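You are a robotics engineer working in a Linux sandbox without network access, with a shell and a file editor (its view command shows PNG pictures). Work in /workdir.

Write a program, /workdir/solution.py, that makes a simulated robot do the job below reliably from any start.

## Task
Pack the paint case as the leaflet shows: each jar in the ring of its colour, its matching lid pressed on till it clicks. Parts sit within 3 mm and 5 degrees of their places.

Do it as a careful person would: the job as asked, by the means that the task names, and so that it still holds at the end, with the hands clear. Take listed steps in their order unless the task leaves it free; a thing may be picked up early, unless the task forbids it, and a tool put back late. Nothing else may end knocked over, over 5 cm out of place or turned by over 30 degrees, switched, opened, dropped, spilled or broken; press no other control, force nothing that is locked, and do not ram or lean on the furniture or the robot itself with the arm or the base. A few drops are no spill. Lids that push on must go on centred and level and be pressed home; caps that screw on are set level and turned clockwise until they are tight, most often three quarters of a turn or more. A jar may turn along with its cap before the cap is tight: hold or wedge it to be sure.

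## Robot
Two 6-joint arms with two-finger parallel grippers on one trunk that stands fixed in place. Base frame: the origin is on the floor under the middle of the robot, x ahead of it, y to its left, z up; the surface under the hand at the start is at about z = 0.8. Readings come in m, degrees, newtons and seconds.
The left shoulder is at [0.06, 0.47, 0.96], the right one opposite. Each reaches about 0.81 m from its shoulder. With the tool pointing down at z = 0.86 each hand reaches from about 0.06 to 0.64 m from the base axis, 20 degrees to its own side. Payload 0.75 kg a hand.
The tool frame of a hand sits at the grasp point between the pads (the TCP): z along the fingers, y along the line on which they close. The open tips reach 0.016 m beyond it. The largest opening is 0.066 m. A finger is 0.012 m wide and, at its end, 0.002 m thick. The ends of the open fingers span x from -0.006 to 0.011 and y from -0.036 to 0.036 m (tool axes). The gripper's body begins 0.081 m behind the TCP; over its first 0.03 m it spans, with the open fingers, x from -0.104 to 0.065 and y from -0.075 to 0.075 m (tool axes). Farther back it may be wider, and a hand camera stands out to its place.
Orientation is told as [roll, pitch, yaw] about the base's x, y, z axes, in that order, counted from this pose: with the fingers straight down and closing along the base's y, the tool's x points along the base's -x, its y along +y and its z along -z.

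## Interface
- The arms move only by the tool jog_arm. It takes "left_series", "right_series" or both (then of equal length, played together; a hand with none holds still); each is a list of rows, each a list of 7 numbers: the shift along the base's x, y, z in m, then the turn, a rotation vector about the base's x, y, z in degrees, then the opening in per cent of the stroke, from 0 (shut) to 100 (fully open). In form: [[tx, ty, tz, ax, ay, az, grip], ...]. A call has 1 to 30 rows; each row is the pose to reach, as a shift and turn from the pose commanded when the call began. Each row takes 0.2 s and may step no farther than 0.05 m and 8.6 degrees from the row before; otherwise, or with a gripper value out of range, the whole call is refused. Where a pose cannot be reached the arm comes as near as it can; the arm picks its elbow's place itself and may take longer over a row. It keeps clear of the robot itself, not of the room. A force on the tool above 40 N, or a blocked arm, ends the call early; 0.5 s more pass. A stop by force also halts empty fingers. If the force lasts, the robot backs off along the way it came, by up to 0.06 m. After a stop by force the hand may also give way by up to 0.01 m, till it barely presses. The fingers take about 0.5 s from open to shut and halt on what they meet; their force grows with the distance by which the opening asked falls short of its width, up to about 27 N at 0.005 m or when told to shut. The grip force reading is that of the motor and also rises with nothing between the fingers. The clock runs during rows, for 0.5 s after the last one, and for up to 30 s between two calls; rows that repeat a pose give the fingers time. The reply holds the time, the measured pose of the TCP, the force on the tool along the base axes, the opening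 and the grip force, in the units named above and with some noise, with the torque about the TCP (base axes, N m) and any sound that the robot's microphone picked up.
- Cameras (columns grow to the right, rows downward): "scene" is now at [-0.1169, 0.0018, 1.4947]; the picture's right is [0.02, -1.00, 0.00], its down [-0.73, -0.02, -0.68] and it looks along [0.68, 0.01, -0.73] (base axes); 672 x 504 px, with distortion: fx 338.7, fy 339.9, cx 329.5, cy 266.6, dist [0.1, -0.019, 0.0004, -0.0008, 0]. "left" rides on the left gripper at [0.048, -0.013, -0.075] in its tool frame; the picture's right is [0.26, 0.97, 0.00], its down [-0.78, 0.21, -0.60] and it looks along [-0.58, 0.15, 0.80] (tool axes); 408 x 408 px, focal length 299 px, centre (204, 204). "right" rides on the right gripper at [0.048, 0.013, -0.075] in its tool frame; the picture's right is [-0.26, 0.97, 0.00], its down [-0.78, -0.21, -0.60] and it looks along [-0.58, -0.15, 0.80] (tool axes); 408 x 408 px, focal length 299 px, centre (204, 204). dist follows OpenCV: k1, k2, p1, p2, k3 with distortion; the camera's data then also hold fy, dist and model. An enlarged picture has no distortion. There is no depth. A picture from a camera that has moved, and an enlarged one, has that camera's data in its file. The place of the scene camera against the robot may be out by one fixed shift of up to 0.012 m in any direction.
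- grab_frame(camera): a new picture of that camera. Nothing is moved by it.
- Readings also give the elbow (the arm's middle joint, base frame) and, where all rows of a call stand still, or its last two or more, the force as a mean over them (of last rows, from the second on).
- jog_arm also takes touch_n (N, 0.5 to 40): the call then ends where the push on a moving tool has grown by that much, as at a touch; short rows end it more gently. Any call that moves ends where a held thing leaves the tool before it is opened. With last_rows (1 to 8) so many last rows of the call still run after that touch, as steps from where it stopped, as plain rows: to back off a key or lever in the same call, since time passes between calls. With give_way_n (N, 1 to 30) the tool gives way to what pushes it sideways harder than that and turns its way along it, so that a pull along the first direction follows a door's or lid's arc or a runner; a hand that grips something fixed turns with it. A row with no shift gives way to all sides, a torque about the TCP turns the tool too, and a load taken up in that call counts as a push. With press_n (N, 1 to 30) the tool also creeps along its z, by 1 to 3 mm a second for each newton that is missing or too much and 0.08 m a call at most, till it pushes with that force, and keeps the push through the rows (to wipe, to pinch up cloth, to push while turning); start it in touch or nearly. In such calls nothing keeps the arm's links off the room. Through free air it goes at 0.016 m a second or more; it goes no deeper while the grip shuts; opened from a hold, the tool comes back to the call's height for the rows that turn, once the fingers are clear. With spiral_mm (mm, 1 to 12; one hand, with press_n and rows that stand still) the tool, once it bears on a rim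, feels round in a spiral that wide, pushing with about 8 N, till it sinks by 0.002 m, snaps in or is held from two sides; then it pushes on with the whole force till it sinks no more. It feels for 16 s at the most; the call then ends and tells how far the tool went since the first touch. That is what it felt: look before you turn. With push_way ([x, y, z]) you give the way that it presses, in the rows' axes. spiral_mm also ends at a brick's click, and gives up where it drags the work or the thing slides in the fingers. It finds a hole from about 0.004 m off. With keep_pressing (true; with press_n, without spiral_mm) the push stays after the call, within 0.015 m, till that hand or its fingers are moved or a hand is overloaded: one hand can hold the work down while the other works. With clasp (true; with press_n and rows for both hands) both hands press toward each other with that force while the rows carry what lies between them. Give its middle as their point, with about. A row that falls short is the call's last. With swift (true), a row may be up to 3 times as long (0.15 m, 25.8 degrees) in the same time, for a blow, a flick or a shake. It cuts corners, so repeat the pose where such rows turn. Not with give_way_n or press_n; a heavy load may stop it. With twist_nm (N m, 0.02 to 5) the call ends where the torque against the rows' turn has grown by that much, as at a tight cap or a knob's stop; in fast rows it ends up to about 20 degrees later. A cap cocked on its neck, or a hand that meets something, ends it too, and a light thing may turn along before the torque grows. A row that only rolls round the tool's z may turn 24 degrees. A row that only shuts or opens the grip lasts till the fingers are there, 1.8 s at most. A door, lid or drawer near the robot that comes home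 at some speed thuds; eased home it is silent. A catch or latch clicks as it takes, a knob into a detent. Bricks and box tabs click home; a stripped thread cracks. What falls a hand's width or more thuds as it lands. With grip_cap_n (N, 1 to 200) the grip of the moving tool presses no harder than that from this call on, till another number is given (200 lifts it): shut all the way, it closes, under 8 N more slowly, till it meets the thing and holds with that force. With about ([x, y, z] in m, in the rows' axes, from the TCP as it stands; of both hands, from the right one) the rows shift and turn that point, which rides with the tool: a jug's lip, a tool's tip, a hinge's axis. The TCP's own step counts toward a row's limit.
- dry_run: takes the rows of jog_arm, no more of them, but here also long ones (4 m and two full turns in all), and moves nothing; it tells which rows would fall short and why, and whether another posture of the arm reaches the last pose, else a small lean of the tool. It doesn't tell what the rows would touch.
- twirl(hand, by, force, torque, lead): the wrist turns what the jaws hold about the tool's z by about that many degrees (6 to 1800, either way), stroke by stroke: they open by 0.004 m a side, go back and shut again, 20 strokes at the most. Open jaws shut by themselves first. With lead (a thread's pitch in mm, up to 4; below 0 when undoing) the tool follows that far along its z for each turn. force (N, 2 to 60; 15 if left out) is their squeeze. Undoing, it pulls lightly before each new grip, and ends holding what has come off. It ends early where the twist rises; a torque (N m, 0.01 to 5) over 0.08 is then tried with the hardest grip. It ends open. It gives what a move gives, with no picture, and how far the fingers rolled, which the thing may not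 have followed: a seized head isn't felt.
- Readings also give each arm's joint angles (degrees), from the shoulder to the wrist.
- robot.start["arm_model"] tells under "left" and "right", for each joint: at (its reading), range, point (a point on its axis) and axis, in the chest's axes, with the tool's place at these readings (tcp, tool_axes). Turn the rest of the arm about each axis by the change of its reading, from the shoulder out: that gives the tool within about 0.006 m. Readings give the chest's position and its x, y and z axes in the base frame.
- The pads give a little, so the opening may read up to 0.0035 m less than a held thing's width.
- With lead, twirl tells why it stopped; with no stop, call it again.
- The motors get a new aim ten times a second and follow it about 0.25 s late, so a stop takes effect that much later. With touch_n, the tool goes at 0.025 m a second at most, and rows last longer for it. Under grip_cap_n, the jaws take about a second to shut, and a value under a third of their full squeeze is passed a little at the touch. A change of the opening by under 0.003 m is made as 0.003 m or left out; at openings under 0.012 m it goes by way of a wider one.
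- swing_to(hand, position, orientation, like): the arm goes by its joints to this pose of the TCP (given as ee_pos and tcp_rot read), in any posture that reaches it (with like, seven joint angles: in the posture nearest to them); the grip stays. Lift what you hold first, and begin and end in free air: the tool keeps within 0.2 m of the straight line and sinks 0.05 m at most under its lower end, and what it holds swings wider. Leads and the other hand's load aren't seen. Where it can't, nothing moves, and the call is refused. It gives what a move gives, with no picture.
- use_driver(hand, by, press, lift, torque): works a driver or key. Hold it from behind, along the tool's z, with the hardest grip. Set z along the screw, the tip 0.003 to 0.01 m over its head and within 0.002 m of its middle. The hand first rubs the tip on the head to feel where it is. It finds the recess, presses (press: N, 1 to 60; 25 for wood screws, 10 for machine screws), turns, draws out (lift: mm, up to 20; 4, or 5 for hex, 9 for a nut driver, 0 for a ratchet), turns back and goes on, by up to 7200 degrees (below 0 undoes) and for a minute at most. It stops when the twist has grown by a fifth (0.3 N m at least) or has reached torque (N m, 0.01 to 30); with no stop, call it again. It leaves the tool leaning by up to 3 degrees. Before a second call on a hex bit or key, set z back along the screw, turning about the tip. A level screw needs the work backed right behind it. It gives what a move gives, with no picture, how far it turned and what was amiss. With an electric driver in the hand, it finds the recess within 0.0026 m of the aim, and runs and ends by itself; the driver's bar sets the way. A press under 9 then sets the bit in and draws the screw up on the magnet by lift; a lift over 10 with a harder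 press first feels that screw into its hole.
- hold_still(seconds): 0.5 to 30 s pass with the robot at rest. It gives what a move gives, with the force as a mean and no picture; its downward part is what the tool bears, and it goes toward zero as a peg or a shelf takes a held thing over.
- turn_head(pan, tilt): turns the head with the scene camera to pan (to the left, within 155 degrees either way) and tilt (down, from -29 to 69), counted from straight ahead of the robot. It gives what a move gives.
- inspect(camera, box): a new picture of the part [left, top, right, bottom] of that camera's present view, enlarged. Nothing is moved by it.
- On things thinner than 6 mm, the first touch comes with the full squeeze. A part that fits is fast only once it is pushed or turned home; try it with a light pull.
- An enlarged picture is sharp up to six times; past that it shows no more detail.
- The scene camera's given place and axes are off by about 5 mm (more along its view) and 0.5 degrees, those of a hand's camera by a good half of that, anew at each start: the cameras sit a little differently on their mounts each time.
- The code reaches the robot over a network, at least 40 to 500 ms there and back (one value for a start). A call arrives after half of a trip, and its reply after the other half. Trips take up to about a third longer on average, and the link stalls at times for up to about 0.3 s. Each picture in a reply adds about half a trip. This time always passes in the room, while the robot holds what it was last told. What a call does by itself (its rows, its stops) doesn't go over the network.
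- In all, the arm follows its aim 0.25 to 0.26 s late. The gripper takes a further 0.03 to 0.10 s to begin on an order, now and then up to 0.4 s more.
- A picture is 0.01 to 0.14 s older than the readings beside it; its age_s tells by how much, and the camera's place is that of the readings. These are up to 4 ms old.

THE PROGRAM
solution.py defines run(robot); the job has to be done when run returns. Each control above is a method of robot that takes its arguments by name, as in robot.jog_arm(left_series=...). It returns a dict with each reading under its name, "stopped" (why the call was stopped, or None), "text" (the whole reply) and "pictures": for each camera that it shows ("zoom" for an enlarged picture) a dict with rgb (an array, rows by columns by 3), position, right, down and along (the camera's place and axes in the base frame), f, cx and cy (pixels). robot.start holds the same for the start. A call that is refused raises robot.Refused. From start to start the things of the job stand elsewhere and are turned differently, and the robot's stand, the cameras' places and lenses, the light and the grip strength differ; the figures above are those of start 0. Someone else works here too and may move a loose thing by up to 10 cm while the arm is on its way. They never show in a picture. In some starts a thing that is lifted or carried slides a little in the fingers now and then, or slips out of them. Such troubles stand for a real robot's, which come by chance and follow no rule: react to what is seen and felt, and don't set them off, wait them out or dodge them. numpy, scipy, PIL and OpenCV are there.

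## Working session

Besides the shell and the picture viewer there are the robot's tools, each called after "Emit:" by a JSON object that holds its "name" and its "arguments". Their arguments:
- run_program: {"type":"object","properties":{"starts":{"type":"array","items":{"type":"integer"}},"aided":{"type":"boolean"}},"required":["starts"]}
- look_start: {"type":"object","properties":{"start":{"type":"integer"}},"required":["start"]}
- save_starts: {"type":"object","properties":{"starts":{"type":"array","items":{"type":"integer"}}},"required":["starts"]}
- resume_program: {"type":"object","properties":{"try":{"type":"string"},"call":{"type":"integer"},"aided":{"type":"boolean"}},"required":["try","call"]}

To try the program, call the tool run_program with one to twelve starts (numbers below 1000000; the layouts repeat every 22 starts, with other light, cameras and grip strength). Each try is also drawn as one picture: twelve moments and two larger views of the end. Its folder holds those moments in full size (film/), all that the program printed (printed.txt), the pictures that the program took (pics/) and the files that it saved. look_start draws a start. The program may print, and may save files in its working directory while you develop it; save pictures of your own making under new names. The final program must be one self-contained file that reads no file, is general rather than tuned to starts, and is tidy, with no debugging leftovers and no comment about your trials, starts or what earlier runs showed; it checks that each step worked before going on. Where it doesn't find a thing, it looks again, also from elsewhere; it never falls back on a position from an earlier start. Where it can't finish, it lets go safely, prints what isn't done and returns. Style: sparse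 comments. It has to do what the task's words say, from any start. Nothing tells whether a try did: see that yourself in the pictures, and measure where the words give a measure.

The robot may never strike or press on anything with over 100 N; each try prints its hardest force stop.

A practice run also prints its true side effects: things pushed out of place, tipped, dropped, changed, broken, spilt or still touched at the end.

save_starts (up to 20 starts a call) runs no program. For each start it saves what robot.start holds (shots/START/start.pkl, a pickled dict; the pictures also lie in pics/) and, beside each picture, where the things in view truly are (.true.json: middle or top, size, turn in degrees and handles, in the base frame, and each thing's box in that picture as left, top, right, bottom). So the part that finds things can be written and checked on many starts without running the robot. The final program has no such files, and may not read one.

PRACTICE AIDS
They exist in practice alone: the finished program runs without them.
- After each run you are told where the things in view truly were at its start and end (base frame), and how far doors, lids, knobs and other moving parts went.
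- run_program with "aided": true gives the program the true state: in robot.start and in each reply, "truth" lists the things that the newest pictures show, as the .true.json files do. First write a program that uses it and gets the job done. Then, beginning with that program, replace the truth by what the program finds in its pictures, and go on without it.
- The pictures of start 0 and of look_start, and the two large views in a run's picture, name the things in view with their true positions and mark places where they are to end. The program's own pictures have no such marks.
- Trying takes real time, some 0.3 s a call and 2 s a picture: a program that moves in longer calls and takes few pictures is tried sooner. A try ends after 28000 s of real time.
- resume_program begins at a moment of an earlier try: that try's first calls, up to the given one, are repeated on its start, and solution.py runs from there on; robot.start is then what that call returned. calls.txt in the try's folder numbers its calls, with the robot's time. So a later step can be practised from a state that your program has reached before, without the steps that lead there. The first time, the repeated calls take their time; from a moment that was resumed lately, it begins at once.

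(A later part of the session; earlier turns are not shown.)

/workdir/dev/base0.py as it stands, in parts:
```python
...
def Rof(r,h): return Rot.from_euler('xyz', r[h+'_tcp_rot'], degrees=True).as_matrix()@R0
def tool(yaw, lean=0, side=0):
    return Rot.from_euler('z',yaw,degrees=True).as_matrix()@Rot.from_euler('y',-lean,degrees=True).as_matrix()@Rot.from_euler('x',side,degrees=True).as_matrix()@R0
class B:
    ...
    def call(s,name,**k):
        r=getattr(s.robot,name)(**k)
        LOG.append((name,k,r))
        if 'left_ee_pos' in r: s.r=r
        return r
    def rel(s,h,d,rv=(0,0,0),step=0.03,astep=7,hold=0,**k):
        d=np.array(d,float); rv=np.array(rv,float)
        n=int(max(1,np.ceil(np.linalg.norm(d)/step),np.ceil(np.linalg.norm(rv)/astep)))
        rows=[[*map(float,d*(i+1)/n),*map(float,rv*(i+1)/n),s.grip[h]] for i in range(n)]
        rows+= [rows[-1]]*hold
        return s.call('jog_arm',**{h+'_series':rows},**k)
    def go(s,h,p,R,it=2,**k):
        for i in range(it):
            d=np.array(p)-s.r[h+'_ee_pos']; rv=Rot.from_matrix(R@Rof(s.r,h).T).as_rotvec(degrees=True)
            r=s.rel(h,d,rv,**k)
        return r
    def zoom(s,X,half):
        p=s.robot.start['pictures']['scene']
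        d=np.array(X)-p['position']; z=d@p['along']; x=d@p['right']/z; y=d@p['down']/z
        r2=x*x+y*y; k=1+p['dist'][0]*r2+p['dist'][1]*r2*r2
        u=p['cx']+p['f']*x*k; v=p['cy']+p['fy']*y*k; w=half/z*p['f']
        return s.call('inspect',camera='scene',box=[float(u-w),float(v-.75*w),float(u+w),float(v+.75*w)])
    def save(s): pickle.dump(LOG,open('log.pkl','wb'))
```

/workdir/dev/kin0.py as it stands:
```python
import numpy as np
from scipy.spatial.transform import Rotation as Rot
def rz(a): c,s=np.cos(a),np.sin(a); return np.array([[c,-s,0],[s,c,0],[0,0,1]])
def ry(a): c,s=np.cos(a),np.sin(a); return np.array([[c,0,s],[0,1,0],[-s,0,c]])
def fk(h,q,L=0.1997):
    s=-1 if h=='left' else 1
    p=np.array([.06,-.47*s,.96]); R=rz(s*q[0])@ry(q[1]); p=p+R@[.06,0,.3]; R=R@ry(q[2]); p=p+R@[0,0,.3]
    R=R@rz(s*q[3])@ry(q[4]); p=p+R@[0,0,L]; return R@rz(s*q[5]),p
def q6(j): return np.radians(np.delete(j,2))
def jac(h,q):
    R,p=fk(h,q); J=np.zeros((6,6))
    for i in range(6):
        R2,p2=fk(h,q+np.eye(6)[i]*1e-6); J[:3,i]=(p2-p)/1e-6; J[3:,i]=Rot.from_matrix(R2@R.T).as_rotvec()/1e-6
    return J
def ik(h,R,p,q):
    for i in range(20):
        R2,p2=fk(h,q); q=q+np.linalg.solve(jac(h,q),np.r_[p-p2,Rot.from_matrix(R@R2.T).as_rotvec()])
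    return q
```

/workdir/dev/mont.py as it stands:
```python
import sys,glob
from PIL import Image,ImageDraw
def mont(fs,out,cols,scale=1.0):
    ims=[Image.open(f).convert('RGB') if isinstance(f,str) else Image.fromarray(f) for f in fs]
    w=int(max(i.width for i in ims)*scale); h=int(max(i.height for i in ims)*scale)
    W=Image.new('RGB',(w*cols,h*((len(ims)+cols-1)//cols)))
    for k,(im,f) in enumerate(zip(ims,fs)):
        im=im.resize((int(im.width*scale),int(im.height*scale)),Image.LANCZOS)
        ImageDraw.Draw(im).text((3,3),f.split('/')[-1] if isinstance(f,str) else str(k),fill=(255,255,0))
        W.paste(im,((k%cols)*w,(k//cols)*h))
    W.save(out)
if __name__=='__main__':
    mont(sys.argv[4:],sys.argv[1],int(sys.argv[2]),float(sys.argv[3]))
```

Emit:
{"name": "run_program", "arguments": {"starts": [110,111,112,113,114,115,116,117,118,119,120], "aided": true}}

```text
start 110: the program ran to its end; ended at 38 s after 39 calls; force stops 0; side effects: none; picture: runs/009_start110/film.png
truly, at the start (base frame, m): beech paint case middle [0.47, -0.001, 0.817], turned -96.0 degrees; white pigment jar middle [0.47, 0.384, 0.831], turned -90.0 degrees; yellow pigment jar middle [0.57, 0.323, 0.831], turned -31.0 degrees; red pigment jar middle [0.54, 0.456, 0.831], turned -90.0 degrees; green pigment jar middle [0.603, 0.256, 0.826], turned 166.0 degrees; blue pigment jar middle [0.481, 0.487, 0.831], turned 134.0 degrees; black pigment jar middle [0.526, 0.388, 0.831], turned 139.0 degrees; pale divider middle [0.5, -0.275, 0.828], turned -90.0 degrees; dark divider middle [0.55, -0.275, 0.828], turned -90.0 degrees; teal stone muller middle [0.522, -0.451, 0.841], turned 79.0 degrees; brown binder bottle middle [0.37, -0.243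, 0.851], turned -89.0 degrees; white mixing cup middle [0.454, -0.394, 0.836], turned 92.0 degrees; pink brush soap middle [0.459, -0.274, 0.837], turned 171.0 degrees; white jar lid middle [0.395, 0.502, 0.812], turned 68.0 degrees; yellow jar lid middle [0.392, 0.363, 0.814], turned 127.0 degrees; red jar lid middle [0.47, 0.24, 0.814], turned -90.0 degrees
truly, at the end (base frame, m): beech paint case middle [0.47, -0.001, 0.817], turned -96.0 degrees; white pigment jar middle [0.47, 0.384, 0.831], turned -90.0 degrees; yellow pigment jar middle [0.57, 0.323, 0.831], turned -31.0 degrees; red pigment jar middle [0.54, 0.456, 0.831], turned -90.0 degrees; green pigment jar middle [0.603, 0.256, 0.826], turned 166.0 degrees; blue pigment jar middle [0.481, 0.487, 0.831], turned 134.0 degrees; black pigment jar middle [0.526, 0.388, 0.831], turned 139.0 degrees; pale divider middle [0.5, -0.275, 0.828], turned -90.0 degrees; dark divider middle [0.55, -0.275, 0.828], turned -90.0 degrees; teal stone muller middle [0.522, -0.451, 0.841], turned 79.0 degrees; brown binder bottle middle [0.37, -0.243, 0.851], turned -89.0 degrees; white mixing cup middle [0.454, -0.394, 0.836], turned 92.0 degrees; pink brush soap middle [0.459, -0.274, 0.837], turned 171.0 degrees; white jar lid middle [0.395, 0.502, 0.812], turned 68.0 degrees; yellow jar lid middle [0.392, 0.363, 0.814], turned 127.0 degrees; red jar lid middle [0.47, 0.24, 0.814], turned -90.0 degrees

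start 111: the program ran to its end; ended at 39 s after 39 calls; force stops 0; side effects: none; picture: runs/009_start111/film.png
truly, at the start (base frame, m): beech paint case middle [0.421, 0.057, 0.817], turned -94.0 degrees; white pigment jar middle [0.411, 0.435, 0.831], turned -87.0 degrees; yellow pigment jar middle [0.503, 0.333, 0.831], turned -81.0 degrees; red pigment jar middle [0.506, 0.522, 0.831], turned -4.0 degrees; green pigment jar middle [0.54, 0.268, 0.827], turned 81.0 degrees; blue pigment jar middle [0.407, 0.507, 0.831], turned -87.0 degrees; black pigment jar middle [0.475, 0.418, 0.831], turned 8.0 degrees; pale divider middle [0.45, -0.225, 0.828], turned -90.0 degrees; dark divider middle [0.5, -0.225, 0.828], turned -90.0 degrees; teal stone muller middle [0.509, -0.402, 0.84], turned -107.0 degrees; brown binder bottle middle [0.328, -0.218, 0.851], turned -86.0 degrees; white mixing cup middle [0.351, -0.356, 0.836], turned 56.0 degrees; pink brush soap middle [0.385, -0.243, 0.837], turned 1.0 degrees; white jar lid middle [0.316, 0.504, 0.814], turned 3.0 degrees; yellow jar lid middle [0.345, 0.359, 0.814], turned -87.0 degrees; red jar lid middle [0.418, 0.291, 0.814], turned -87.0 degrees
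truly, at the end (base frame, m): beech paint case middle [0.421, 0.057, 0.817], turned -94.0 degrees; white pigment jar middle [0.411, 0.435, 0.831], turned -87.0 degrees; yellow pigment jar middle [0.503, 0.333, 0.831], turned -81.0 degrees; red pigment jar middle [0.506, 0.522, 0.831], turned -4.0 degrees; green pigment jar middle [0.54, 0.268, 0.827], turned 81.0 degrees; blue pigment jar middle [0.407, 0.507, 0.831], turned -87.0 degrees; black pigment jar middle [0.475, 0.418, 0.831], turned 8.0 degrees; pale divider middle [0.45, -0.225, 0.828], turned -90.0 degrees; dark divider middle [0.5, -0.225, 0.828], turned -90.0 degrees; teal stone muller middle [0.509, -0.402, 0.84], turned -107.0 degrees; brown binder bottle middle [0.328, -0.218, 0.851], turned -86.0 degrees; white mixing cup middle [0.351, -0.356, 0.836], turned 56.0 degrees; pink brush soap middle [0.385, -0.243, 0.837], turned 1.0 degrees; white jar lid middle [0.316, 0.504, 0.814], turned 3.0 degrees; yellow jar lid middle [0.345, 0.359, 0.814], turned -87.0 degrees; red jar lid middle [0.418, 0.291, 0.814], turned -87.0 degrees

start 112: the program ran to its end; ended at 36 s after 39 calls; force stops 0; side effects: none; picture: runs/009_start112/film.png
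truly, at the start (base frame, m): beech paint case middle [0.356, -0.051, 0.817], turned -101.0 degrees; white pigment jar middle [0.37, 0.334, 0.831], turned -90.0 degrees; yellow pigment jar middle [0.469, 0.249, 0.831], turned 169.0 degrees; red pigment jar middle [0.46, 0.401, 0.831], turned 55.0 degrees; green pigment jar middle [0.471, 0.189, 0.831], turned -150.0 degrees; blue pigment jar middle [0.37, 0.406, 0.831], turned -90.0 degrees; black pigment jar middle [0.44, 0.334, 0.831], turned -90.0 degrees; pale divider middle [0.422, -0.348, 0.828], turned -91.0 degrees; dark divider middle [0.472, -0.349, 0.828], turned -91.0 degrees; teal stone muller middle [0.372, -0.454, 0.844], turned -49.0 degrees; brown binder bottle middle [0.368, -0.264, 0.851], turned -91.0 degrees; white mixing cup middle [0.237, -0.311, 0.822], turned -101.0 degrees; pink brush soap middle [0.294, -0.466, 0.837], turned 36.0 degrees; white jar lid middle [0.296, 0.446, 0.814], turned 162.0 degrees; yellow jar lid middle [0.3, 0.262, 0.814], turned -90.0 degrees; red jar lid middle [0.37, 0.19, 0.814], turned -90.0 degrees
truly, at the end (base frame, m): beech paint case middle [0.356, -0.051, 0.817], turned -101.0 degrees; white pigment jar middle [0.37, 0.334, 0.831], turned -90.0 degrees; yellow pigment jar middle [0.469, 0.249, 0.831], turned 169.0 degrees; red pigment jar middle [0.46, 0.401, 0.831], turned 55.0 degrees; green pigment jar middle [0.471, 0.189, 0.831], turned -150.0 degrees; blue pigment jar middle [0.37, 0.406, 0.831], turned -90.0 degrees; black pigment jar middle [0.44, 0.334, 0.831], turned -90.0 degrees; pale divider middle [0.422, -0.348, 0.828], turned -91.0 degrees; dark divider middle [0.472, -0.349, 0.828], turned -91.0 degrees; teal stone muller middle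 [0.372, -0.454, 0.844], turned -49.0 degrees; brown binder bottle middle [0.368, -0.264, 0.851], turned -91.0 degrees; white mixing cup middle [0.237, -0.311, 0.822], turned -101.0 degrees; pink brush soap middle [0.294, -0.466, 0.837], turned 36.0 degrees; white jar lid middle [0.296, 0.446, 0.814], turned 162.0 degrees; yellow jar lid middle [0.3, 0.262, 0.814], turned -90.0 degrees; red jar lid middle [0.37, 0.19, 0.814], turned -90.0 degrees

start 113: the program ran to its end; ended at 47 s after 39 calls; force stops 0; side effects: none; picture: runs/009_start113/film.png
truly, at the start (base frame, m): beech paint case middle [0.478, 0.053, 0.817], turned -88.0 degrees; white pigment jar middle [0.478, 0.424, 0.831], turned -141.0 degrees; yellow pigment jar middle [0.613, 0.362, 0.818], turned 93.0 degrees; red pigment jar middle [0.547, 0.54, 0.831], turned -70.0 degrees; green pigment jar middle [0.54, 0.29, 0.831], turned -90.0 degrees; blue pigment jar middle [0.473, 0.525, 0.831], turned -102.0 degrees; black pigment jar middle [0.613, 0.45, 0.818], turned -87.0 degrees; pale divider middle [0.494, -0.233, 0.828], turned -85.0 degrees; dark divider middle [0.544, -0.229, 0.828], turned -85.0 degrees; teal stone muller middle [0.525, -0.356, 0.844], turned -85.0 degrees; brown binder bottle middle [0.431, -0.158, 0.851], turned -37.0 degrees; white mixing cup middle [0.356, -0.365, 0.832], turned -43.0 degrees; pink brush soap middle [0.35, -0.271, 0.834], turned -83.0 degrees; white jar lid middle [0.384, 0.501, 0.814], turned 24.0 degrees; yellow jar lid middle [0.373, 0.373, 0.814], turned -93.0 degrees; red jar lid middle [0.441, 0.303, 0.814], turned -110.0 degrees
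truly, at the end (base frame, m): beech paint case middle [0.478, 0.053, 0.817], turned -88.0 degrees; white pigment jar middle [0.478, 0.424, 0.831], turned -141.0 degrees; yellow pigment jar middle [0.613, 0.362, 0.818], turned 93.0 degrees; red pigment jar middle [0.547, 0.54, 0.831], turned -70.0 degrees; green pigment jar middle [0.54, 0.29, 0.831], turned -90.0 degrees; blue pigment jar middle [0.473, 0.525, 0.831], turned -102.0 degrees; black pigment jar middle [0.613, 0.45, 0.818], turned -87.0 degrees; pale divider middle [0.494, -0.233, 0.828], turned -85.0 degrees; dark divider middle [0.544, -0.229, 0.828], turned -85.0 degrees; teal stone muller middle [0.525, -0.356, 0.844], turned -85.0 degrees; brown binder bottle middle [0.431, -0.158, 0.851], turned -37.0 degrees; white mixing cup middle [0.356, -0.365, 0.832], turned -43.0 degrees; pink brush soap middle [0.35, -0.271, 0.834], turned -83.0 degrees; white jar lid middle [0.384, 0.501, 0.814], turned 24.0 degrees; yellow jar lid middle [0.373, 0.373, 0.814], turned -93.0 degrees; red jar lid middle [0.441, 0.303, 0.814], turned -110.0 degrees

start 114: the program ran to its end; ended at 50 s after 39 calls; force stops 0; side effects: none; picture: runs/009_start114/film.png
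truly, at the start (base frame, m): beech paint case middle [0.516, -0.08, 0.817], turned -90.0 degrees; white pigment jar middle [0.535, 0.335, 0.831], turned -91.0 degrees; yellow pigment jar middle [0.603, 0.261, 0.831], turned -91.0 degrees; red pigment jar middle [0.607, 0.405, 0.831], turned -91.0 degrees; green pigment jar middle [0.629, 0.19, 0.831], turned 133.0 degrees; blue pigment jar middle [0.537, 0.407, 0.831], turned -91.0 degrees; black pigment jar middle [0.632, 0.325, 0.831], turned -22.0 degrees; pale divider middle [0.569, -0.356, 0.828], turned -90.0 degrees; dark divider middle [0.619, -0.356, 0.828], turned -90.0 degrees; teal stone muller middle [0.45, -0.405, 0.844], turned 137.0 degrees; brown binder bottle middle [0.489, -0.306, 0.851], turned -90.0 degrees; white mixing cup middle [0.401, -0.52, 0.828], turned -103.0 degrees; pink brush soap middle [0.525, -0.39, 0.837], turned -148.0 degrees; white jar lid middle [0.43, 0.406, 0.813], turned 166.0 degrees; yellow jar lid middle [0.463, 0.265, 0.814], turned -91.0 degrees; red jar lid middle [0.531, 0.191, 0.814], turned -91.0 degrees
truly, at the end (base frame, m): beech paint case middle [0.516, -0.08, 0.817], turned -90.0 degrees; white pigment jar middle [0.535, 0.335, 0.831], turned -91.0 degrees; yellow pigment jar middle [0.603, 0.261, 0.831], turned -91.0 degrees; red pigment jar middle [0.607, 0.405, 0.831], turned -91.0 degrees; green pigment jar middle [0.629, 0.19, 0.831], turned 133.0 degrees; blue pigment jar middle [0.537, 0.407, 0.831], turned -91.0 degrees; black pigment jar middle [0.632, 0.325, 0.831], turned -22.0 degrees; pale divider middle [0.569, -0.356, 0.828], turned -90.0 degrees; dark divider middle [0.619, -0.356, 0.828], turned -90.0 degrees; teal stone muller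 middle [0.45, -0.405, 0.844], turned 137.0 degrees; brown binder bottle middle [0.489, -0.306, 0.851], turned -90.0 degrees; white mixing cup middle [0.401, -0.52, 0.828], turned -103.0 degrees; pink brush soap middle [0.525, -0.39, 0.837], turned -148.0 degrees; white jar lid middle [0.43, 0.406, 0.813], turned 166.0 degrees; yellow jar lid middle [0.463, 0.265, 0.814], turned -91.0 degrees; red jar lid middle [0.531, 0.191, 0.814], turned -91.0 degrees

start 115: the program ran to its end; ended at 39 s after 39 calls; force stops 0; side effects: none; picture: runs/009_start115/film.png
truly, at the start (base frame, m): beech paint case middle [0.45, 0.058, 0.817], turned -96.0 degrees; white pigment jar middle [0.42, 0.434, 0.831], turned -90.0 degrees; yellow pigment jar middle [0.49, 0.362, 0.831], turned -90.0 degrees; red pigment jar middle [0.539, 0.546, 0.827], turned 118.0 degrees; green pigment jar middle [0.49, 0.29, 0.831], turned -90.0 degrees; blue pigment jar middle [0.441, 0.493, 0.831], turned 20.0 degrees; black pigment jar middle [0.521, 0.426, 0.831], turned 171.0 degrees; pale divider middle [0.436, -0.231, 0.828], turned -90.0 degrees; dark divider middle [0.486, -0.231, 0.828], turned -90.0 degrees; teal stone muller middle [0.502, -0.385, 0.844], turned 135.0 degrees; brown binder bottle middle [0.341, -0.165, 0.851], turned 175.0 degrees; white mixing cup middle [0.355, -0.386, 0.836], turned 107.0 degrees; pink brush soap middle [0.394, -0.239, 0.837], turned -179.0 degrees; white jar lid middle [0.321, 0.543, 0.811], turned 171.0 degrees; yellow jar lid middle [0.331, 0.369, 0.814], turned -156.0 degrees; red jar lid middle [0.42, 0.29, 0.814], turned -90.0 degrees
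truly, at the end (base frame, m): beech paint case middle [0.45, 0.058, 0.817], turned -96.0 degrees; white pigment jar middle [0.42, 0.434, 0.831], turned -90.0 degrees; yellow pigment jar middle [0.49, 0.362, 0.831], turned -90.0 degrees; red pigment jar middle [0.539, 0.546, 0.827], turned 118.0 degrees; green pigment jar middle [0.49, 0.29, 0.831], turned -90.0 degrees; blue pigment jar middle [0.441, 0.493, 0.831], turned 20.0 degrees; black pigment jar middle [0.521, 0.426, 0.831], turned 171.0 degrees; pale divider middle [0.436, -0.231, 0.828], turned -90.0 degrees; dark divider middle [0.486, -0.231, 0.828], turned -90.0 degrees; teal stone muller middle [0.502, -0.385, 0.844], turned 135.0 degrees; brown binder bottle middle [0.341, -0.165, 0.851], turned 175.0 degrees; white mixing cup middle [0.355, -0.386, 0.836], turned 107.0 degrees; pink brush soap middle [0.394, -0.239, 0.837], turned -179.0 degrees; white jar lid middle [0.321, 0.543, 0.811], turned 171.0 degrees; yellow jar lid middle [0.331, 0.369, 0.814], turned -156.0 degrees; red jar lid middle [0.42, 0.29, 0.814], turned -90.0 degrees

start 116: the program ran to its end; ended at 38 s after 39 calls; force stops 0; side effects: none; picture: runs/009_start116/film.png
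truly, at the start (base frame, m): beech paint case middle [0.38, 0.01, 0.817], turned -90.0 degrees; white pigment jar middle [0.37, 0.384, 0.831], turned -90.0 degrees; yellow pigment jar middle [0.44, 0.312, 0.831], turned -90.0 degrees; red pigment jar middle [0.463, 0.51, 0.827], turned -144.0 degrees; green pigment jar middle [0.49, 0.424, 0.827], turned -78.0 degrees; blue pigment jar middle [0.342, 0.461, 0.831], turned -49.0 degrees; black pigment jar middle [0.43, 0.41, 0.831], turned -5.0 degrees; pale divider middle [0.4, -0.275, 0.828], turned -90.0 degrees; dark divider middle [0.45, -0.275, 0.828], turned -90.0 degrees; teal stone muller middle [0.438, -0.403, 0.844], turned 67.0 degrees; brown binder bottle middle [0.33, -0.198, 0.851], turned 143.0 degrees; white mixing cup middle [0.3, -0.432, 0.836], turned -67.0 degrees; pink brush soap middle [0.307, -0.299, 0.837], turned 11.0 degrees; white jar lid middle [0.264, 0.452, 0.813], turned 54.0 degrees; yellow jar lid middle [0.293, 0.323, 0.814], turned 106.0 degrees; red jar lid middle [0.311, 0.217, 0.814], turned 81.0 degrees
truly, at the end (base frame, m): beech paint case middle [0.38, 0.01, 0.817], turned -90.0 degrees; white pigment jar middle [0.37, 0.384, 0.831], turned -90.0 degrees; yellow pigment jar middle [0.44, 0.312, 0.831], turned -90.0 degrees; red pigment jar middle [0.463, 0.51, 0.827], turned -144.0 degrees; green pigment jar middle [0.49, 0.424, 0.827], turned -78.0 degrees; blue pigment jar middle [0.342, 0.461, 0.831], turned -49.0 degrees; black pigment jar middle [0.43, 0.41, 0.831], turned -5.0 degrees; pale divider middle [0.4, -0.275, 0.828], turned -90.0 degrees; dark divider middle [0.45, -0.275, 0.828], turned -90.0 degrees; teal stone muller middle [0.438, -0.403,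 0.844], turned 67.0 degrees; brown binder bottle middle [0.33, -0.198, 0.851], turned 143.0 degrees; white mixing cup middle [0.3, -0.432, 0.836], turned -67.0 degrees; pink brush soap middle [0.307, -0.299, 0.837], turned 11.0 degrees; white jar lid middle [0.264, 0.452, 0.813], turned 54.0 degrees; yellow jar lid middle [0.293, 0.323, 0.814], turned 106.0 degrees; red jar lid middle [0.311, 0.217, 0.814], turned 81.0 degrees

start 117: the program ran to its end; ended at 37 s after 39 calls; force stops 0; side effects: none; picture: runs/009_start117/film.png
truly, at the start (base frame, m): beech paint case middle [0.409, 0.054, 0.817], turned -82.0 degrees; white pigment jar middle [0.37, 0.434, 0.831], turned -90.0 degrees; yellow pigment jar middle [0.471, 0.354, 0.831], turned 161.0 degrees; red pigment jar middle [0.431, 0.522, 0.831], turned -128.0 degrees; green pigment jar middle [0.513, 0.277, 0.818], turned 94.0 degrees; blue pigment jar middle [0.337, 0.526, 0.831], turned -68.0 degrees; black pigment jar middle [0.466, 0.414, 0.831], turned 8.0 degrees; pale divider middle [0.4, -0.225, 0.828], turned -90.0 degrees; dark divider middle [0.45, -0.225, 0.828], turned -90.0 degrees; teal stone muller middle [0.388, -0.4, 0.841], turned -124.0 degrees; brown binder bottle middle [0.351, -0.176, 0.851], turned -1.0 degrees; white mixing cup middle [0.282, -0.355, 0.836], turned -109.0 degrees; pink brush soap middle [0.288, -0.249, 0.837], turned 142.0 degrees; white jar lid middle [0.267, 0.538, 0.812], turned 76.0 degrees; yellow jar lid middle [0.3, 0.362, 0.814], turned -90.0 degrees; red jar lid middle [0.37, 0.29, 0.814], turned -90.0 degrees
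truly, at the end (base frame, m): beech paint case middle [0.409, 0.054, 0.817], turned -82.0 degrees; white pigment jar middle [0.37, 0.434, 0.831], turned -90.0 degrees; yellow pigment jar middle [0.471, 0.354, 0.831], turned 161.0 degrees; red pigment jar middle [0.431, 0.522, 0.831], turned -128.0 degrees; green pigment jar middle [0.513, 0.277, 0.818], turned 94.0 degrees; blue pigment jar middle [0.337, 0.526, 0.831], turned -68.0 degrees; black pigment jar middle [0.466, 0.414, 0.831], turned 8.0 degrees; pale divider middle [0.4, -0.225, 0.828], turned -90.0 degrees; dark divider middle [0.45, -0.225, 0.828], turned -90.0 degrees; teal stone muller middle [0.388, -0.4, 0.841], turned -124.0 degrees; brown binder bottle middle [0.351, -0.176, 0.851], turned -1.0 degrees; white mixing cup middle [0.282, -0.355, 0.836], turned -109.0 degrees; pink brush soap middle [0.288, -0.249, 0.837], turned 142.0 degrees; white jar lid middle [0.267, 0.538, 0.812], turned 76.0 degrees; yellow jar lid middle [0.3, 0.362, 0.814], turned -90.0 degrees; red jar lid middle [0.37, 0.29, 0.814], turned -90.0 degrees

start 118: the program ran to its end; ended at 56 s after 39 calls; force stops 0; side effects: none; picture: runs/009_start118/film.png
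truly, at the start (base frame, m): beech paint case middle [0.38, 0.01, 0.817], turned -90.0 degrees; white pigment jar middle [0.357, 0.364, 0.831], turned 26.0 degrees; yellow pigment jar middle [0.44, 0.312, 0.831], turned -90.0 degrees; red pigment jar middle [0.427, 0.456, 0.831], turned -89.0 degrees; green pigment jar middle [0.445, 0.206, 0.831], turned -70.0 degrees; blue pigment jar middle [0.37, 0.456, 0.831], turned -90.0 degrees; black pigment jar middle [0.427, 0.399, 0.831], turned -92.0 degrees; pale divider middle [0.388, -0.262, 0.828], turned -86.0 degrees; dark divider middle [0.438, -0.259, 0.828], turned -86.0 degrees; teal stone muller middle [0.458, -0.401, 0.844], turned 155.0 degrees; brown binder bottle middle [0.321, -0.235, 0.851], turned 92.0 degrees; white mixing cup middle [0.276, -0.381, 0.836], turned 82.0 degrees; pink brush soap middle [0.311, -0.303, 0.837], turned -86.0 degrees; white jar lid middle [0.306, 0.482, 0.814], turned -165.0 degrees; yellow jar lid middle [0.3, 0.312, 0.814], turned -90.0 degrees; red jar lid middle [0.376, 0.222, 0.814], turned -167.0 degrees
truly, at the end (base frame, m): beech paint case middle [0.38, 0.01, 0.817], turned -90.0 degrees; white pigment jar middle [0.357, 0.364, 0.831], turned 26.0 degrees; yellow pigment jar middle [0.44, 0.312, 0.831], turned -90.0 degrees; red pigment jar middle [0.427, 0.456, 0.831], turned -89.0 degrees; green pigment jar middle [0.445, 0.206, 0.831], turned -70.0 degrees; blue pigment jar middle [0.37, 0.456, 0.831], turned -90.0 degrees; black pigment jar middle [0.427, 0.399, 0.831], turned -92.0 degrees; pale divider middle [0.388, -0.262, 0.828], turned -86.0 degrees; dark divider middle [0.438, -0.259, 0.828], turned -86.0 degrees; teal stone muller middle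 [0.458, -0.401, 0.844], turned 155.0 degrees; brown binder bottle middle [0.321, -0.235, 0.851], turned 92.0 degrees; white mixing cup middle [0.276, -0.381, 0.836], turned 82.0 degrees; pink brush soap middle [0.311, -0.303, 0.837], turned -86.0 degrees; white jar lid middle [0.306, 0.482, 0.814], turned -165.0 degrees; yellow jar lid middle [0.3, 0.312, 0.814], turned -90.0 degrees; red jar lid middle [0.376, 0.222, 0.814], turned -167.0 degrees

start 119: the program ran to its end; ended at 36 s after 39 calls; force stops 0; side effects: none; picture: runs/009_start119/film.png
truly, at the start (base frame, m): beech paint case middle [0.36, -0.041, 0.817], turned -90.0 degrees; white pigment jar middle [0.383, 0.319, 0.831], turned -89.0 degrees; yellow pigment jar middle [0.472, 0.234, 0.831], turned -125.0 degrees; red pigment jar middle [0.451, 0.392, 0.831], turned -89.0 degrees; green pigment jar middle [0.457, 0.176, 0.831], turned -89.0 degrees; blue pigment jar middle [0.381, 0.391, 0.831], turned -89.0 degrees; black pigment jar middle [0.47, 0.313, 0.831], turned 171.0 degrees; pale divider middle [0.423, -0.311, 0.828], turned -90.0 degrees; dark divider middle [0.473, -0.311, 0.828], turned -90.0 degrees; teal stone muller middle [0.444, -0.436, 0.844], turned -90.0 degrees; brown binder bottle middle [0.294, -0.407, 0.851], turned 11.0 degrees; white mixing cup middle [0.377, -0.437, 0.836], turned -149.0 degrees; pink brush soap middle [0.367, -0.353, 0.837], turned 15.0 degrees; white jar lid middle [0.31, 0.415, 0.814], turned 94.0 degrees; yellow jar lid middle [0.315, 0.245, 0.814], turned -89.0 degrees; red jar lid middle [0.356, 0.181, 0.814], turned -94.0 degrees
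truly, at the end (base frame, m): beech paint case middle [0.36, -0.041, 0.817], turned -90.0 degrees; white pigment jar middle [0.383, 0.319, 0.831], turned -89.0 degrees; yellow pigment jar middle [0.472, 0.234, 0.831], turned -125.0 degrees; red pigment jar middle [0.451, 0.392, 0.831], turned -89.0 degrees; green pigment jar middle [0.457, 0.176, 0.831], turned -89.0 degrees; blue pigment jar middle [0.381, 0.391, 0.831], turned -89.0 degrees; black pigment jar middle [0.47, 0.313, 0.831], turned 171.0 degrees; pale divider middle [0.423, -0.311, 0.828], turned -90.0 degrees; dark divider middle [0.473, -0.311, 0.828], turned -90.0 degrees; teal stone muller middle [0.444, -0.436, 0.844], turned -90.0 degrees; brown binder bottle middle [0.294, -0.407, 0.851], turned 11.0 degrees; white mixing cup middle [0.377, -0.437, 0.836], turned -149.0 degrees; pink brush soap middle [0.367, -0.353, 0.837], turned 15.0 degrees; white jar lid middle [0.31, 0.415, 0.814], turned 94.0 degrees; yellow jar lid middle [0.315, 0.245, 0.814], turned -89.0 degrees; red jar lid middle [0.356, 0.181, 0.814], turned -94.0 degrees

start 120: the program ran to its end; ended at 44 s after 39 calls; force stops 0; side effects: none; picture: runs/009_start120/film.png
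truly, at the start (base frame, m): beech paint case middle [0.402, -0.045, 0.817], turned -85.0 degrees; white pigment jar middle [0.383, 0.31, 0.831], turned 138.0 degrees; yellow pigment jar middle [0.459, 0.257, 0.831], turned -86.0 degrees; red pigment jar middle [0.478, 0.42, 0.831], turned -169.0 degrees; green pigment jar middle [0.464, 0.186, 0.831], turned -86.0 degrees; blue pigment jar middle [0.408, 0.395, 0.831], turned 8.0 degrees; black pigment jar middle [0.454, 0.329, 0.831], turned -86.0 degrees; pale divider middle [0.402, -0.329, 0.828], turned -92.0 degrees; dark divider middle [0.452, -0.33, 0.828], turned -92.0 degrees; teal stone muller middle [0.432, -0.468, 0.844], turned 106.0 degrees; brown binder bottle middle [0.331, -0.292, 0.851], turned -14.0 degrees; white mixing cup middle [0.274, -0.465, 0.836], turned 124.0 degrees; pink brush soap middle [0.286, -0.354, 0.837], turned -1.0 degrees; white jar lid middle [0.291, 0.42, 0.814], turned 100.0 degrees; yellow jar lid middle [0.319, 0.248, 0.814], turned -86.0 degrees; red jar lid middle [0.394, 0.181, 0.814], turned -86.0 degrees
truly, at the end (base frame, m): beech paint case middle [0.402, -0.045, 0.817], turned -85.0 degrees; white pigment jar middle [0.383, 0.31, 0.831], turned 138.0 degrees; yellow pigment jar middle [0.459, 0.257, 0.831], turned -86.0 degrees; red pigment jar middle [0.478, 0.42, 0.831], turned -169.0 degrees; green pigment jar middle [0.464, 0.186, 0.831], turned -86.0 degrees; blue pigment jar middle [0.408, 0.395, 0.831], turned 8.0 degrees; black pigment jar middle [0.454, 0.329, 0.831], turned -86.0 degrees; pale divider middle [0.402, -0.329, 0.828], turned -92.0 degrees; dark divider middle [0.452, -0.33, 0.828], turned -92.0 degrees; teal stone muller middle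 [0.432, -0.468, 0.844], turned 106.0 degrees; brown binder bottle middle [0.331, -0.292, 0.851], turned -14.0 degrees; white mixing cup middle [0.274, -0.465, 0.836], turned 124.0 degrees; pink brush soap middle [0.286, -0.354, 0.837], turned -1.0 degrees; white jar lid middle [0.291, 0.42, 0.814], turned 100.0 degrees; yellow jar lid middle [0.319, 0.248, 0.814], turned -86.0 degrees; red jar lid middle [0.394, 0.181, 0.814], turned -86.0 degrees
```

```bash
cd /workdir; df -h . | tail -1; du -sh runs
cat > dev/mos0.py <<'E'
import pickle,sys,numpy as np,cv2
def mosaic(Z,F=1400):
    b=np.array([[-z['cx']/z['f'],-z['cy']/z['f'],(z['rgb'].shape[1]-z['cx'])/z['f'],(z['rgb'].shape[0]-z['cy'])/z['f']] for z in Z])*F
    x0,y0=b[:,:2].min(0); x1,y1=b[:,2:].max(0); W,H=int(x1-x0),int(y1-y0); im=np.zeros((H,W,3),np.uint8)
    for z in Z:
        s=F/z['f']; M=np.array([[s,0,(.5-z['cx'])*s-x0-.5],[0,s,(.5-z['cy'])*s-y0-.5]])
        w=cv2.warpAffine(z['rgb'],M,(W,H)); m=cv2.warpAffine(np.ones(z['rgb'].shape[:2],'f4'),M,(W,H))>.999; im[m]=w[m]
    return dict(Z[0],rgb=im,f=F,cx=-x0,cy=-y0)
if __name__=='__main__':
    from PIL import Image
    ims=[]
    for s in sys.argv[1:]:
        L=pickle.load(open(f'runs/009_start{s}/log.pkl','rb'))
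        Z=[r['pictures']['zoom'] for n,k,r in L if n=='inspect'][:8]; print([int(z['f']) for z in Z])
        m=mosaic(Z); ims.append(cv2.resize(m['rgb'],(1600,int(1600*m['rgb'].shape[0]/m['rgb'].shape[1])),interpolation=cv2.INTER_AREA))
    Image.fromarray(np.vstack(ims)).save('/tmp/a.png')
E
python3 dev/mos0.py 113 117
```

```text
/dev/vda        252G  1.9G   80G   3% /
411M	runs
[1374, 1410, 1407, 1372, 1381, 1415, 1411, 1378]
[1379, 1416, 1413, 1378, 1373, 1410, 1407, 1371]
```

View /tmp/a.png

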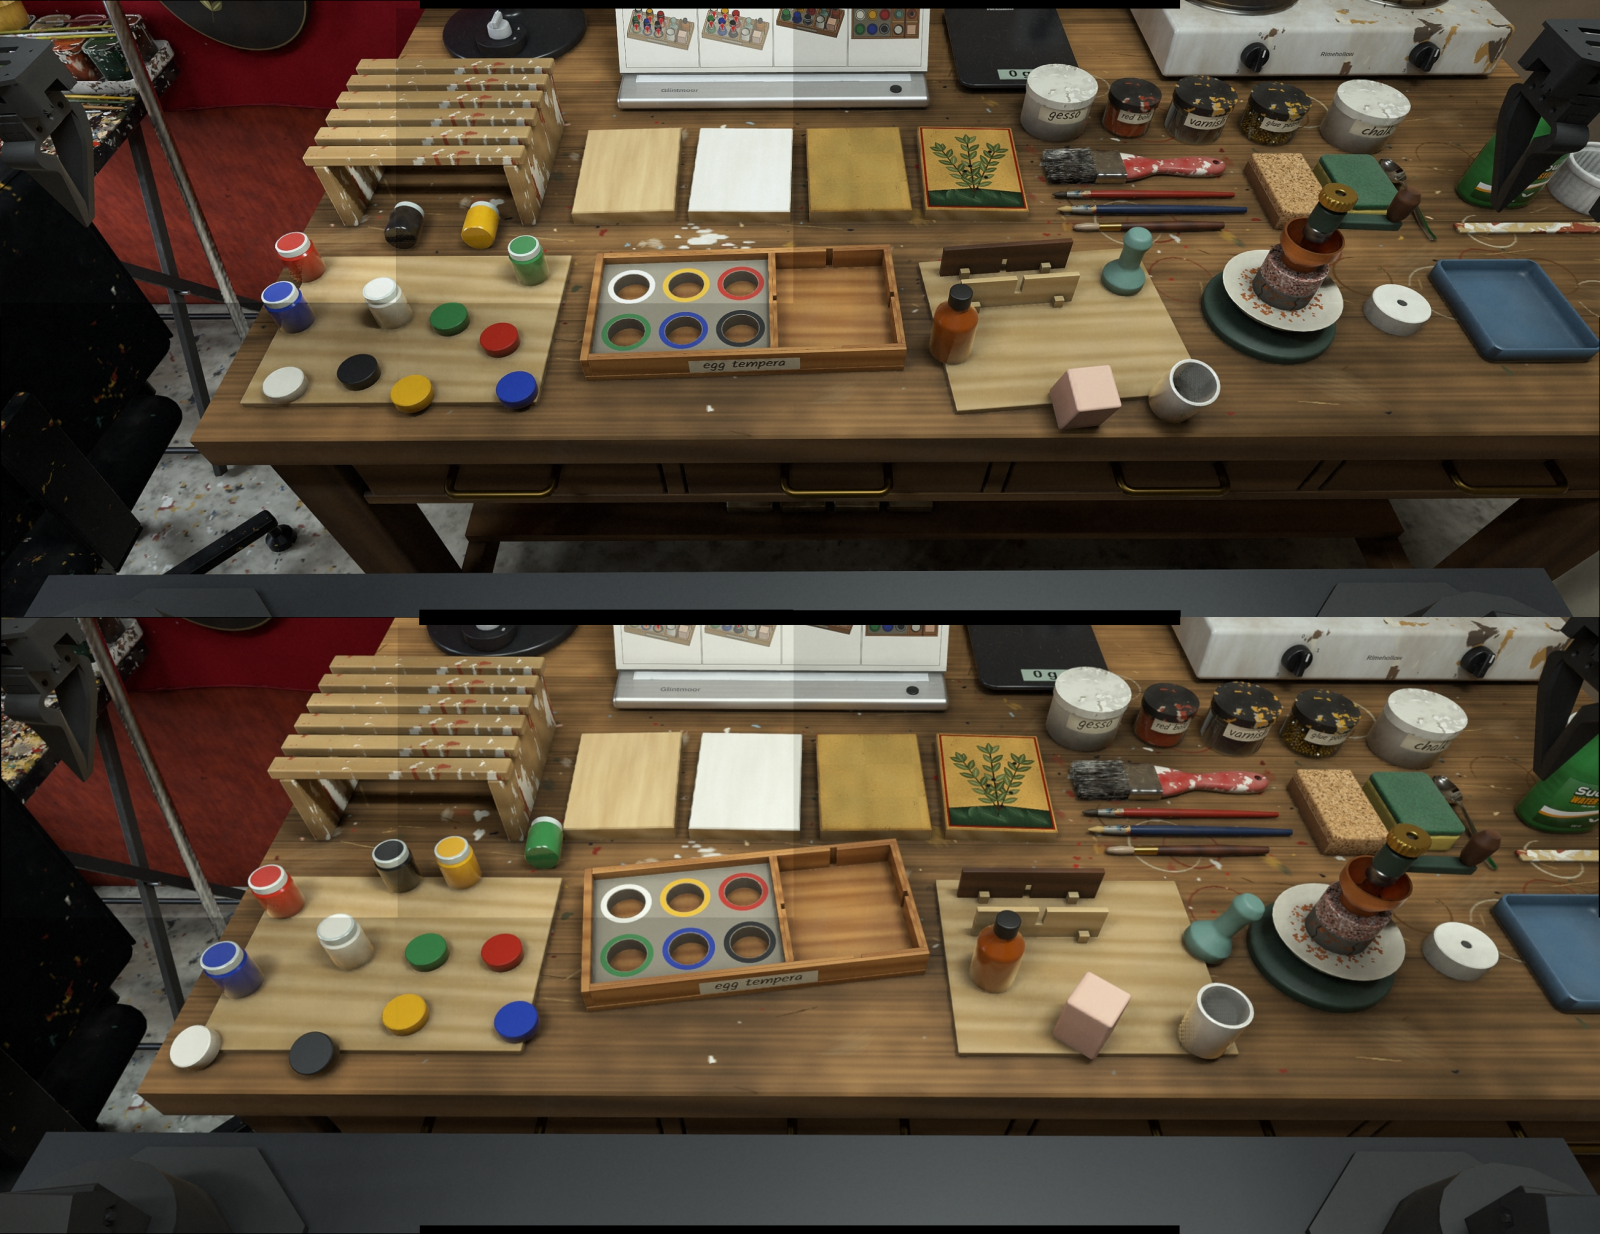

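```bash
cd /workdir; cat > dev/sh.py <<'E'
import pickle,sys; sys.path.insert(0,'dev')
from mont import mont
ims=[]
for s,idx in ((118,(3,4,9,11)),(113,(3,5,10,9)),(110,(4,5,9,11))):
    L=pickle.load(open(f'runs/009_start{s}/log.pkl','rb'))
    P=[r['pictures'][k['camera']]['rgb'] for n,k,r in L if n=='grab_frame' and k['camera']!='scene']
    ims+=[P[i] for i in idx]
mont(ims,'/tmp/a.png',4,.9)
E
python3 dev/sh.py
cat dev/base0.py dev/kin0.py > solution.py; cat >> solution.py <<'E'
def run(robot):
    b=B(robot)
    T={t['name']:t for t in robot.start['truth']}; C=np.array(T['beech paint case']['centre'])
    def park(h): sg=1 if h=='left' else -1; b.go(h,[0.30,0.5*sg,1.12],tool(0),it=1,step=.045)
    try:
        park('left'); park('right')
        b.zoom(C,.2)
        for n in ('yellow pigment jar','yellow jar lid','teal stone muller','brown binder bottle','white mixing cup','pink brush soap'): b.zoom(T[n]['centre'],.075)
        b.zoom(T['pale divider']['centre'],.11)
        b.zoom([.63,.35,.84],.2); b.zoom([.4,-.52,.87],.16)
        # gripper shape
        for yaw,lean in ((0,-40),(90,0),(-90,0)):
            P=np.array([.33,.2,.95]); b.go('left',P,tool(yaw,lean),it=2,step=.045); b.zoom(P-.07*Rof(b.r,'left')[:,2],.16)
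        P=np.array([.38,.1,.93]); b.go('left',P,tool(-40,10),it=2)
        for g in (100,80,55,30,10,0):
            b.grip['left']=g; b.rel('left',[0,0,0],hold=3); b.call('grab_frame',camera='left')
    finally: b.save()
E
```

```text
(no output)
```

View /tmp/a.png

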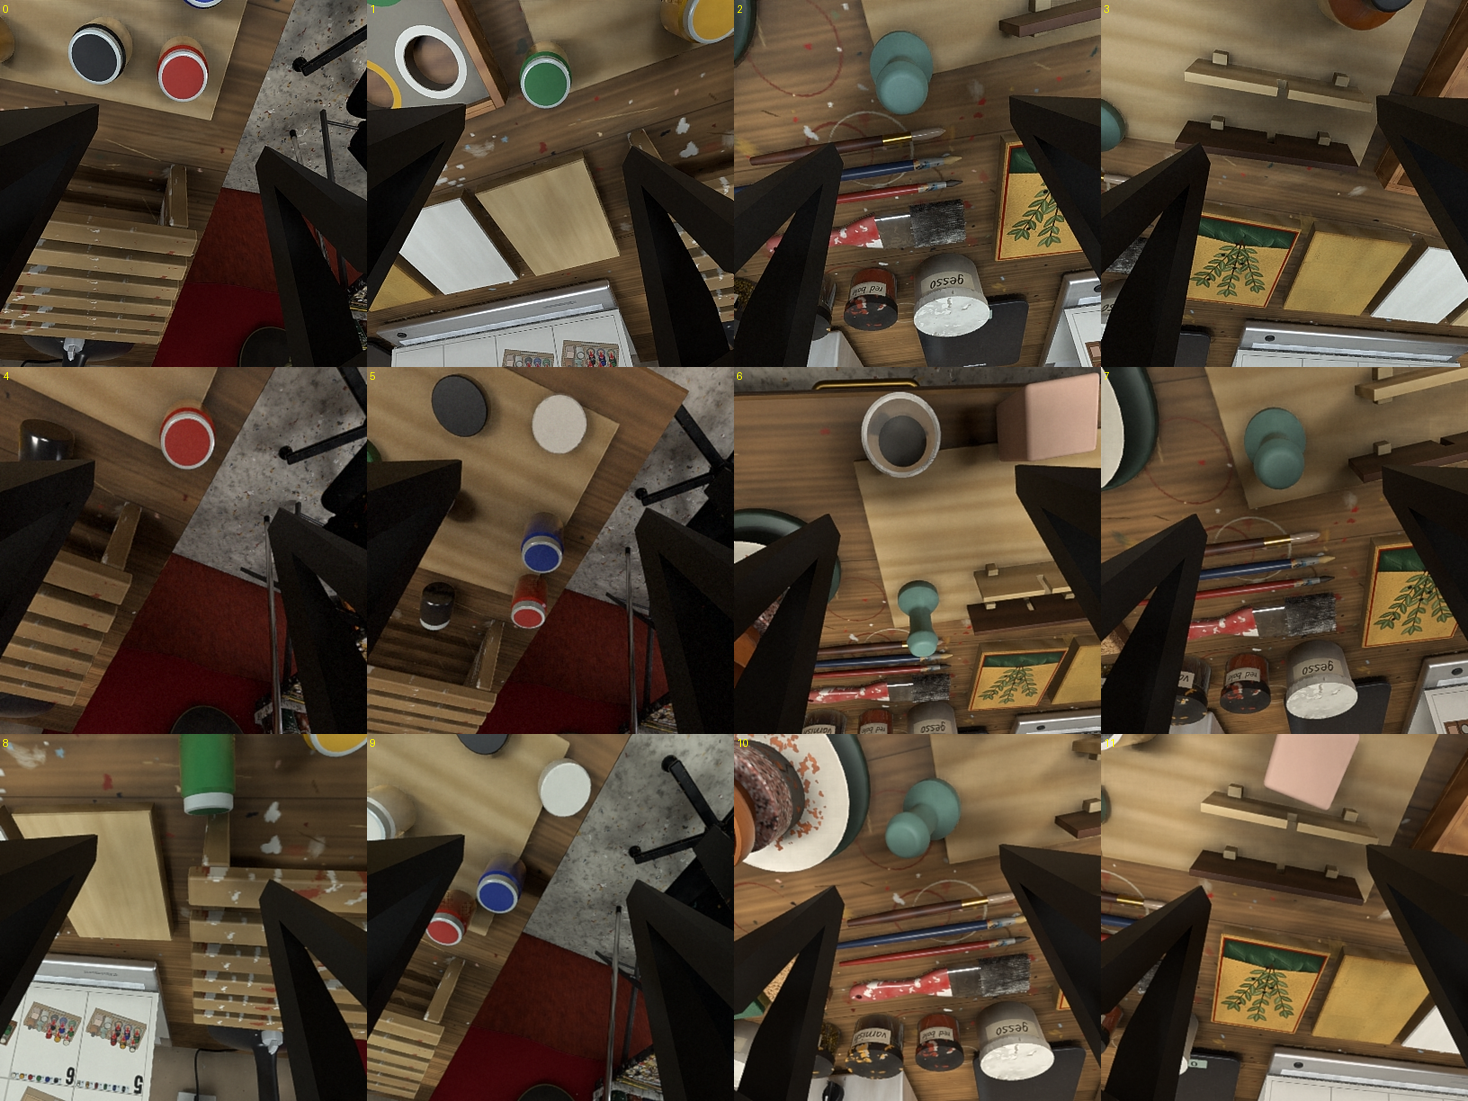

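Emit:
{"name": "run_program", "arguments": {"starts": [118], "aided": true}}

```text
start 118: the program ran to its end; ended at 49 s after 35 calls; force stops 0; side effects: none; picture: runs/010_start118/film.png
truly, at the start (base frame, m): beech paint case middle [0.38, 0.01, 0.817], turned -90.0 degrees; white pigment jar middle [0.357, 0.364, 0.831], turned 26.0 degrees; yellow pigment jar middle [0.44, 0.312, 0.831], turned -90.0 degrees; red pigment jar middle [0.427, 0.456, 0.831], turned -89.0 degrees; green pigment jar middle [0.445, 0.206, 0.831], turned -70.0 degrees; blue pigment jar middle [0.37, 0.456, 0.831], turned -90.0 degrees; black pigment jar middle [0.427, 0.399, 0.831], turned -92.0 degrees; pale divider middle [0.388, -0.262, 0.828], turned -86.0 degrees; dark divider middle [0.438, -0.259, 0.828], turned -86.0 degrees; teal stone muller middle [0.458, -0.401, 0.844], turned 155.0 degrees; brown binder bottle middle [0.321, -0.235, 0.851], turned 92.0 degrees; white mixing cup middle [0.276, -0.381, 0.836], turned 82.0 degrees; pink brush soap middle [0.311, -0.303, 0.837], turned -86.0 degrees; white jar lid middle [0.306, 0.482, 0.814], turned -165.0 degrees; yellow jar lid middle [0.3, 0.312, 0.814], turned -90.0 degrees; red jar lid middle [0.376, 0.222, 0.814], turned -167.0 degrees
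truly, at the end (base frame, m): beech paint case middle [0.38, 0.01, 0.817], turned -90.0 degrees; white pigment jar middle [0.357, 0.364, 0.831], turned 26.0 degrees; yellow pigment jar middle [0.44, 0.312, 0.831], turned -90.0 degrees; red pigment jar middle [0.427, 0.456, 0.831], turned -89.0 degrees; green pigment jar middle [0.445, 0.206, 0.831], turned -70.0 degrees; blue pigment jar middle [0.37, 0.456, 0.831], turned -90.0 degrees; black pigment jar middle [0.427, 0.399, 0.831], turned -92.0 degrees; pale divider middle [0.388, -0.262, 0.828], turned -86.0 degrees; dark divider middle [0.438, -0.259, 0.828], turned -86.0 degrees; teal stone muller middle [0.458, -0.401, 0.844], turned 155.0 degrees; brown binder bottle middle [0.321, -0.235, 0.851], turned 92.0 degrees; white mixing cup middle [0.276, -0.381, 0.836], turned 82.0 degrees; pink brush soap middle [0.311, -0.303, 0.837], turned -86.0 degrees; white jar lid middle [0.306, 0.482, 0.814], turned -165.0 degrees; yellow jar lid middle [0.3, 0.312, 0.814], turned -90.0 degrees; red jar lid middle [0.376, 0.222, 0.814], turned -167.0 degrees
```

```bash
cd /workdir
cat > dev/sh.py <<'E'
import pickle,sys; sys.path.insert(0,'dev')
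from mont import mont
L=pickle.load(open(f'runs/010_start118/log.pkl','rb'))
Z=[r['pictures']['zoom'] for n,k,r in L if n=='inspect']
print([int(z['f']) for z in Z])
mont([z['rgb'][30:476,140:532] for z in Z[1:7]],'/tmp/a.png',3,1.1)
mont([z['rgb'] for z in Z[8:13]]+[Z[7]['rgb']],'/tmp/b.png',2,1)
E
python3 dev/sh.py
```

```text
[1397, 3866, 3633, 3803, 3463, 3441, 3500, 2523, 1631, 1693, 1437, 1359, 1358]
```

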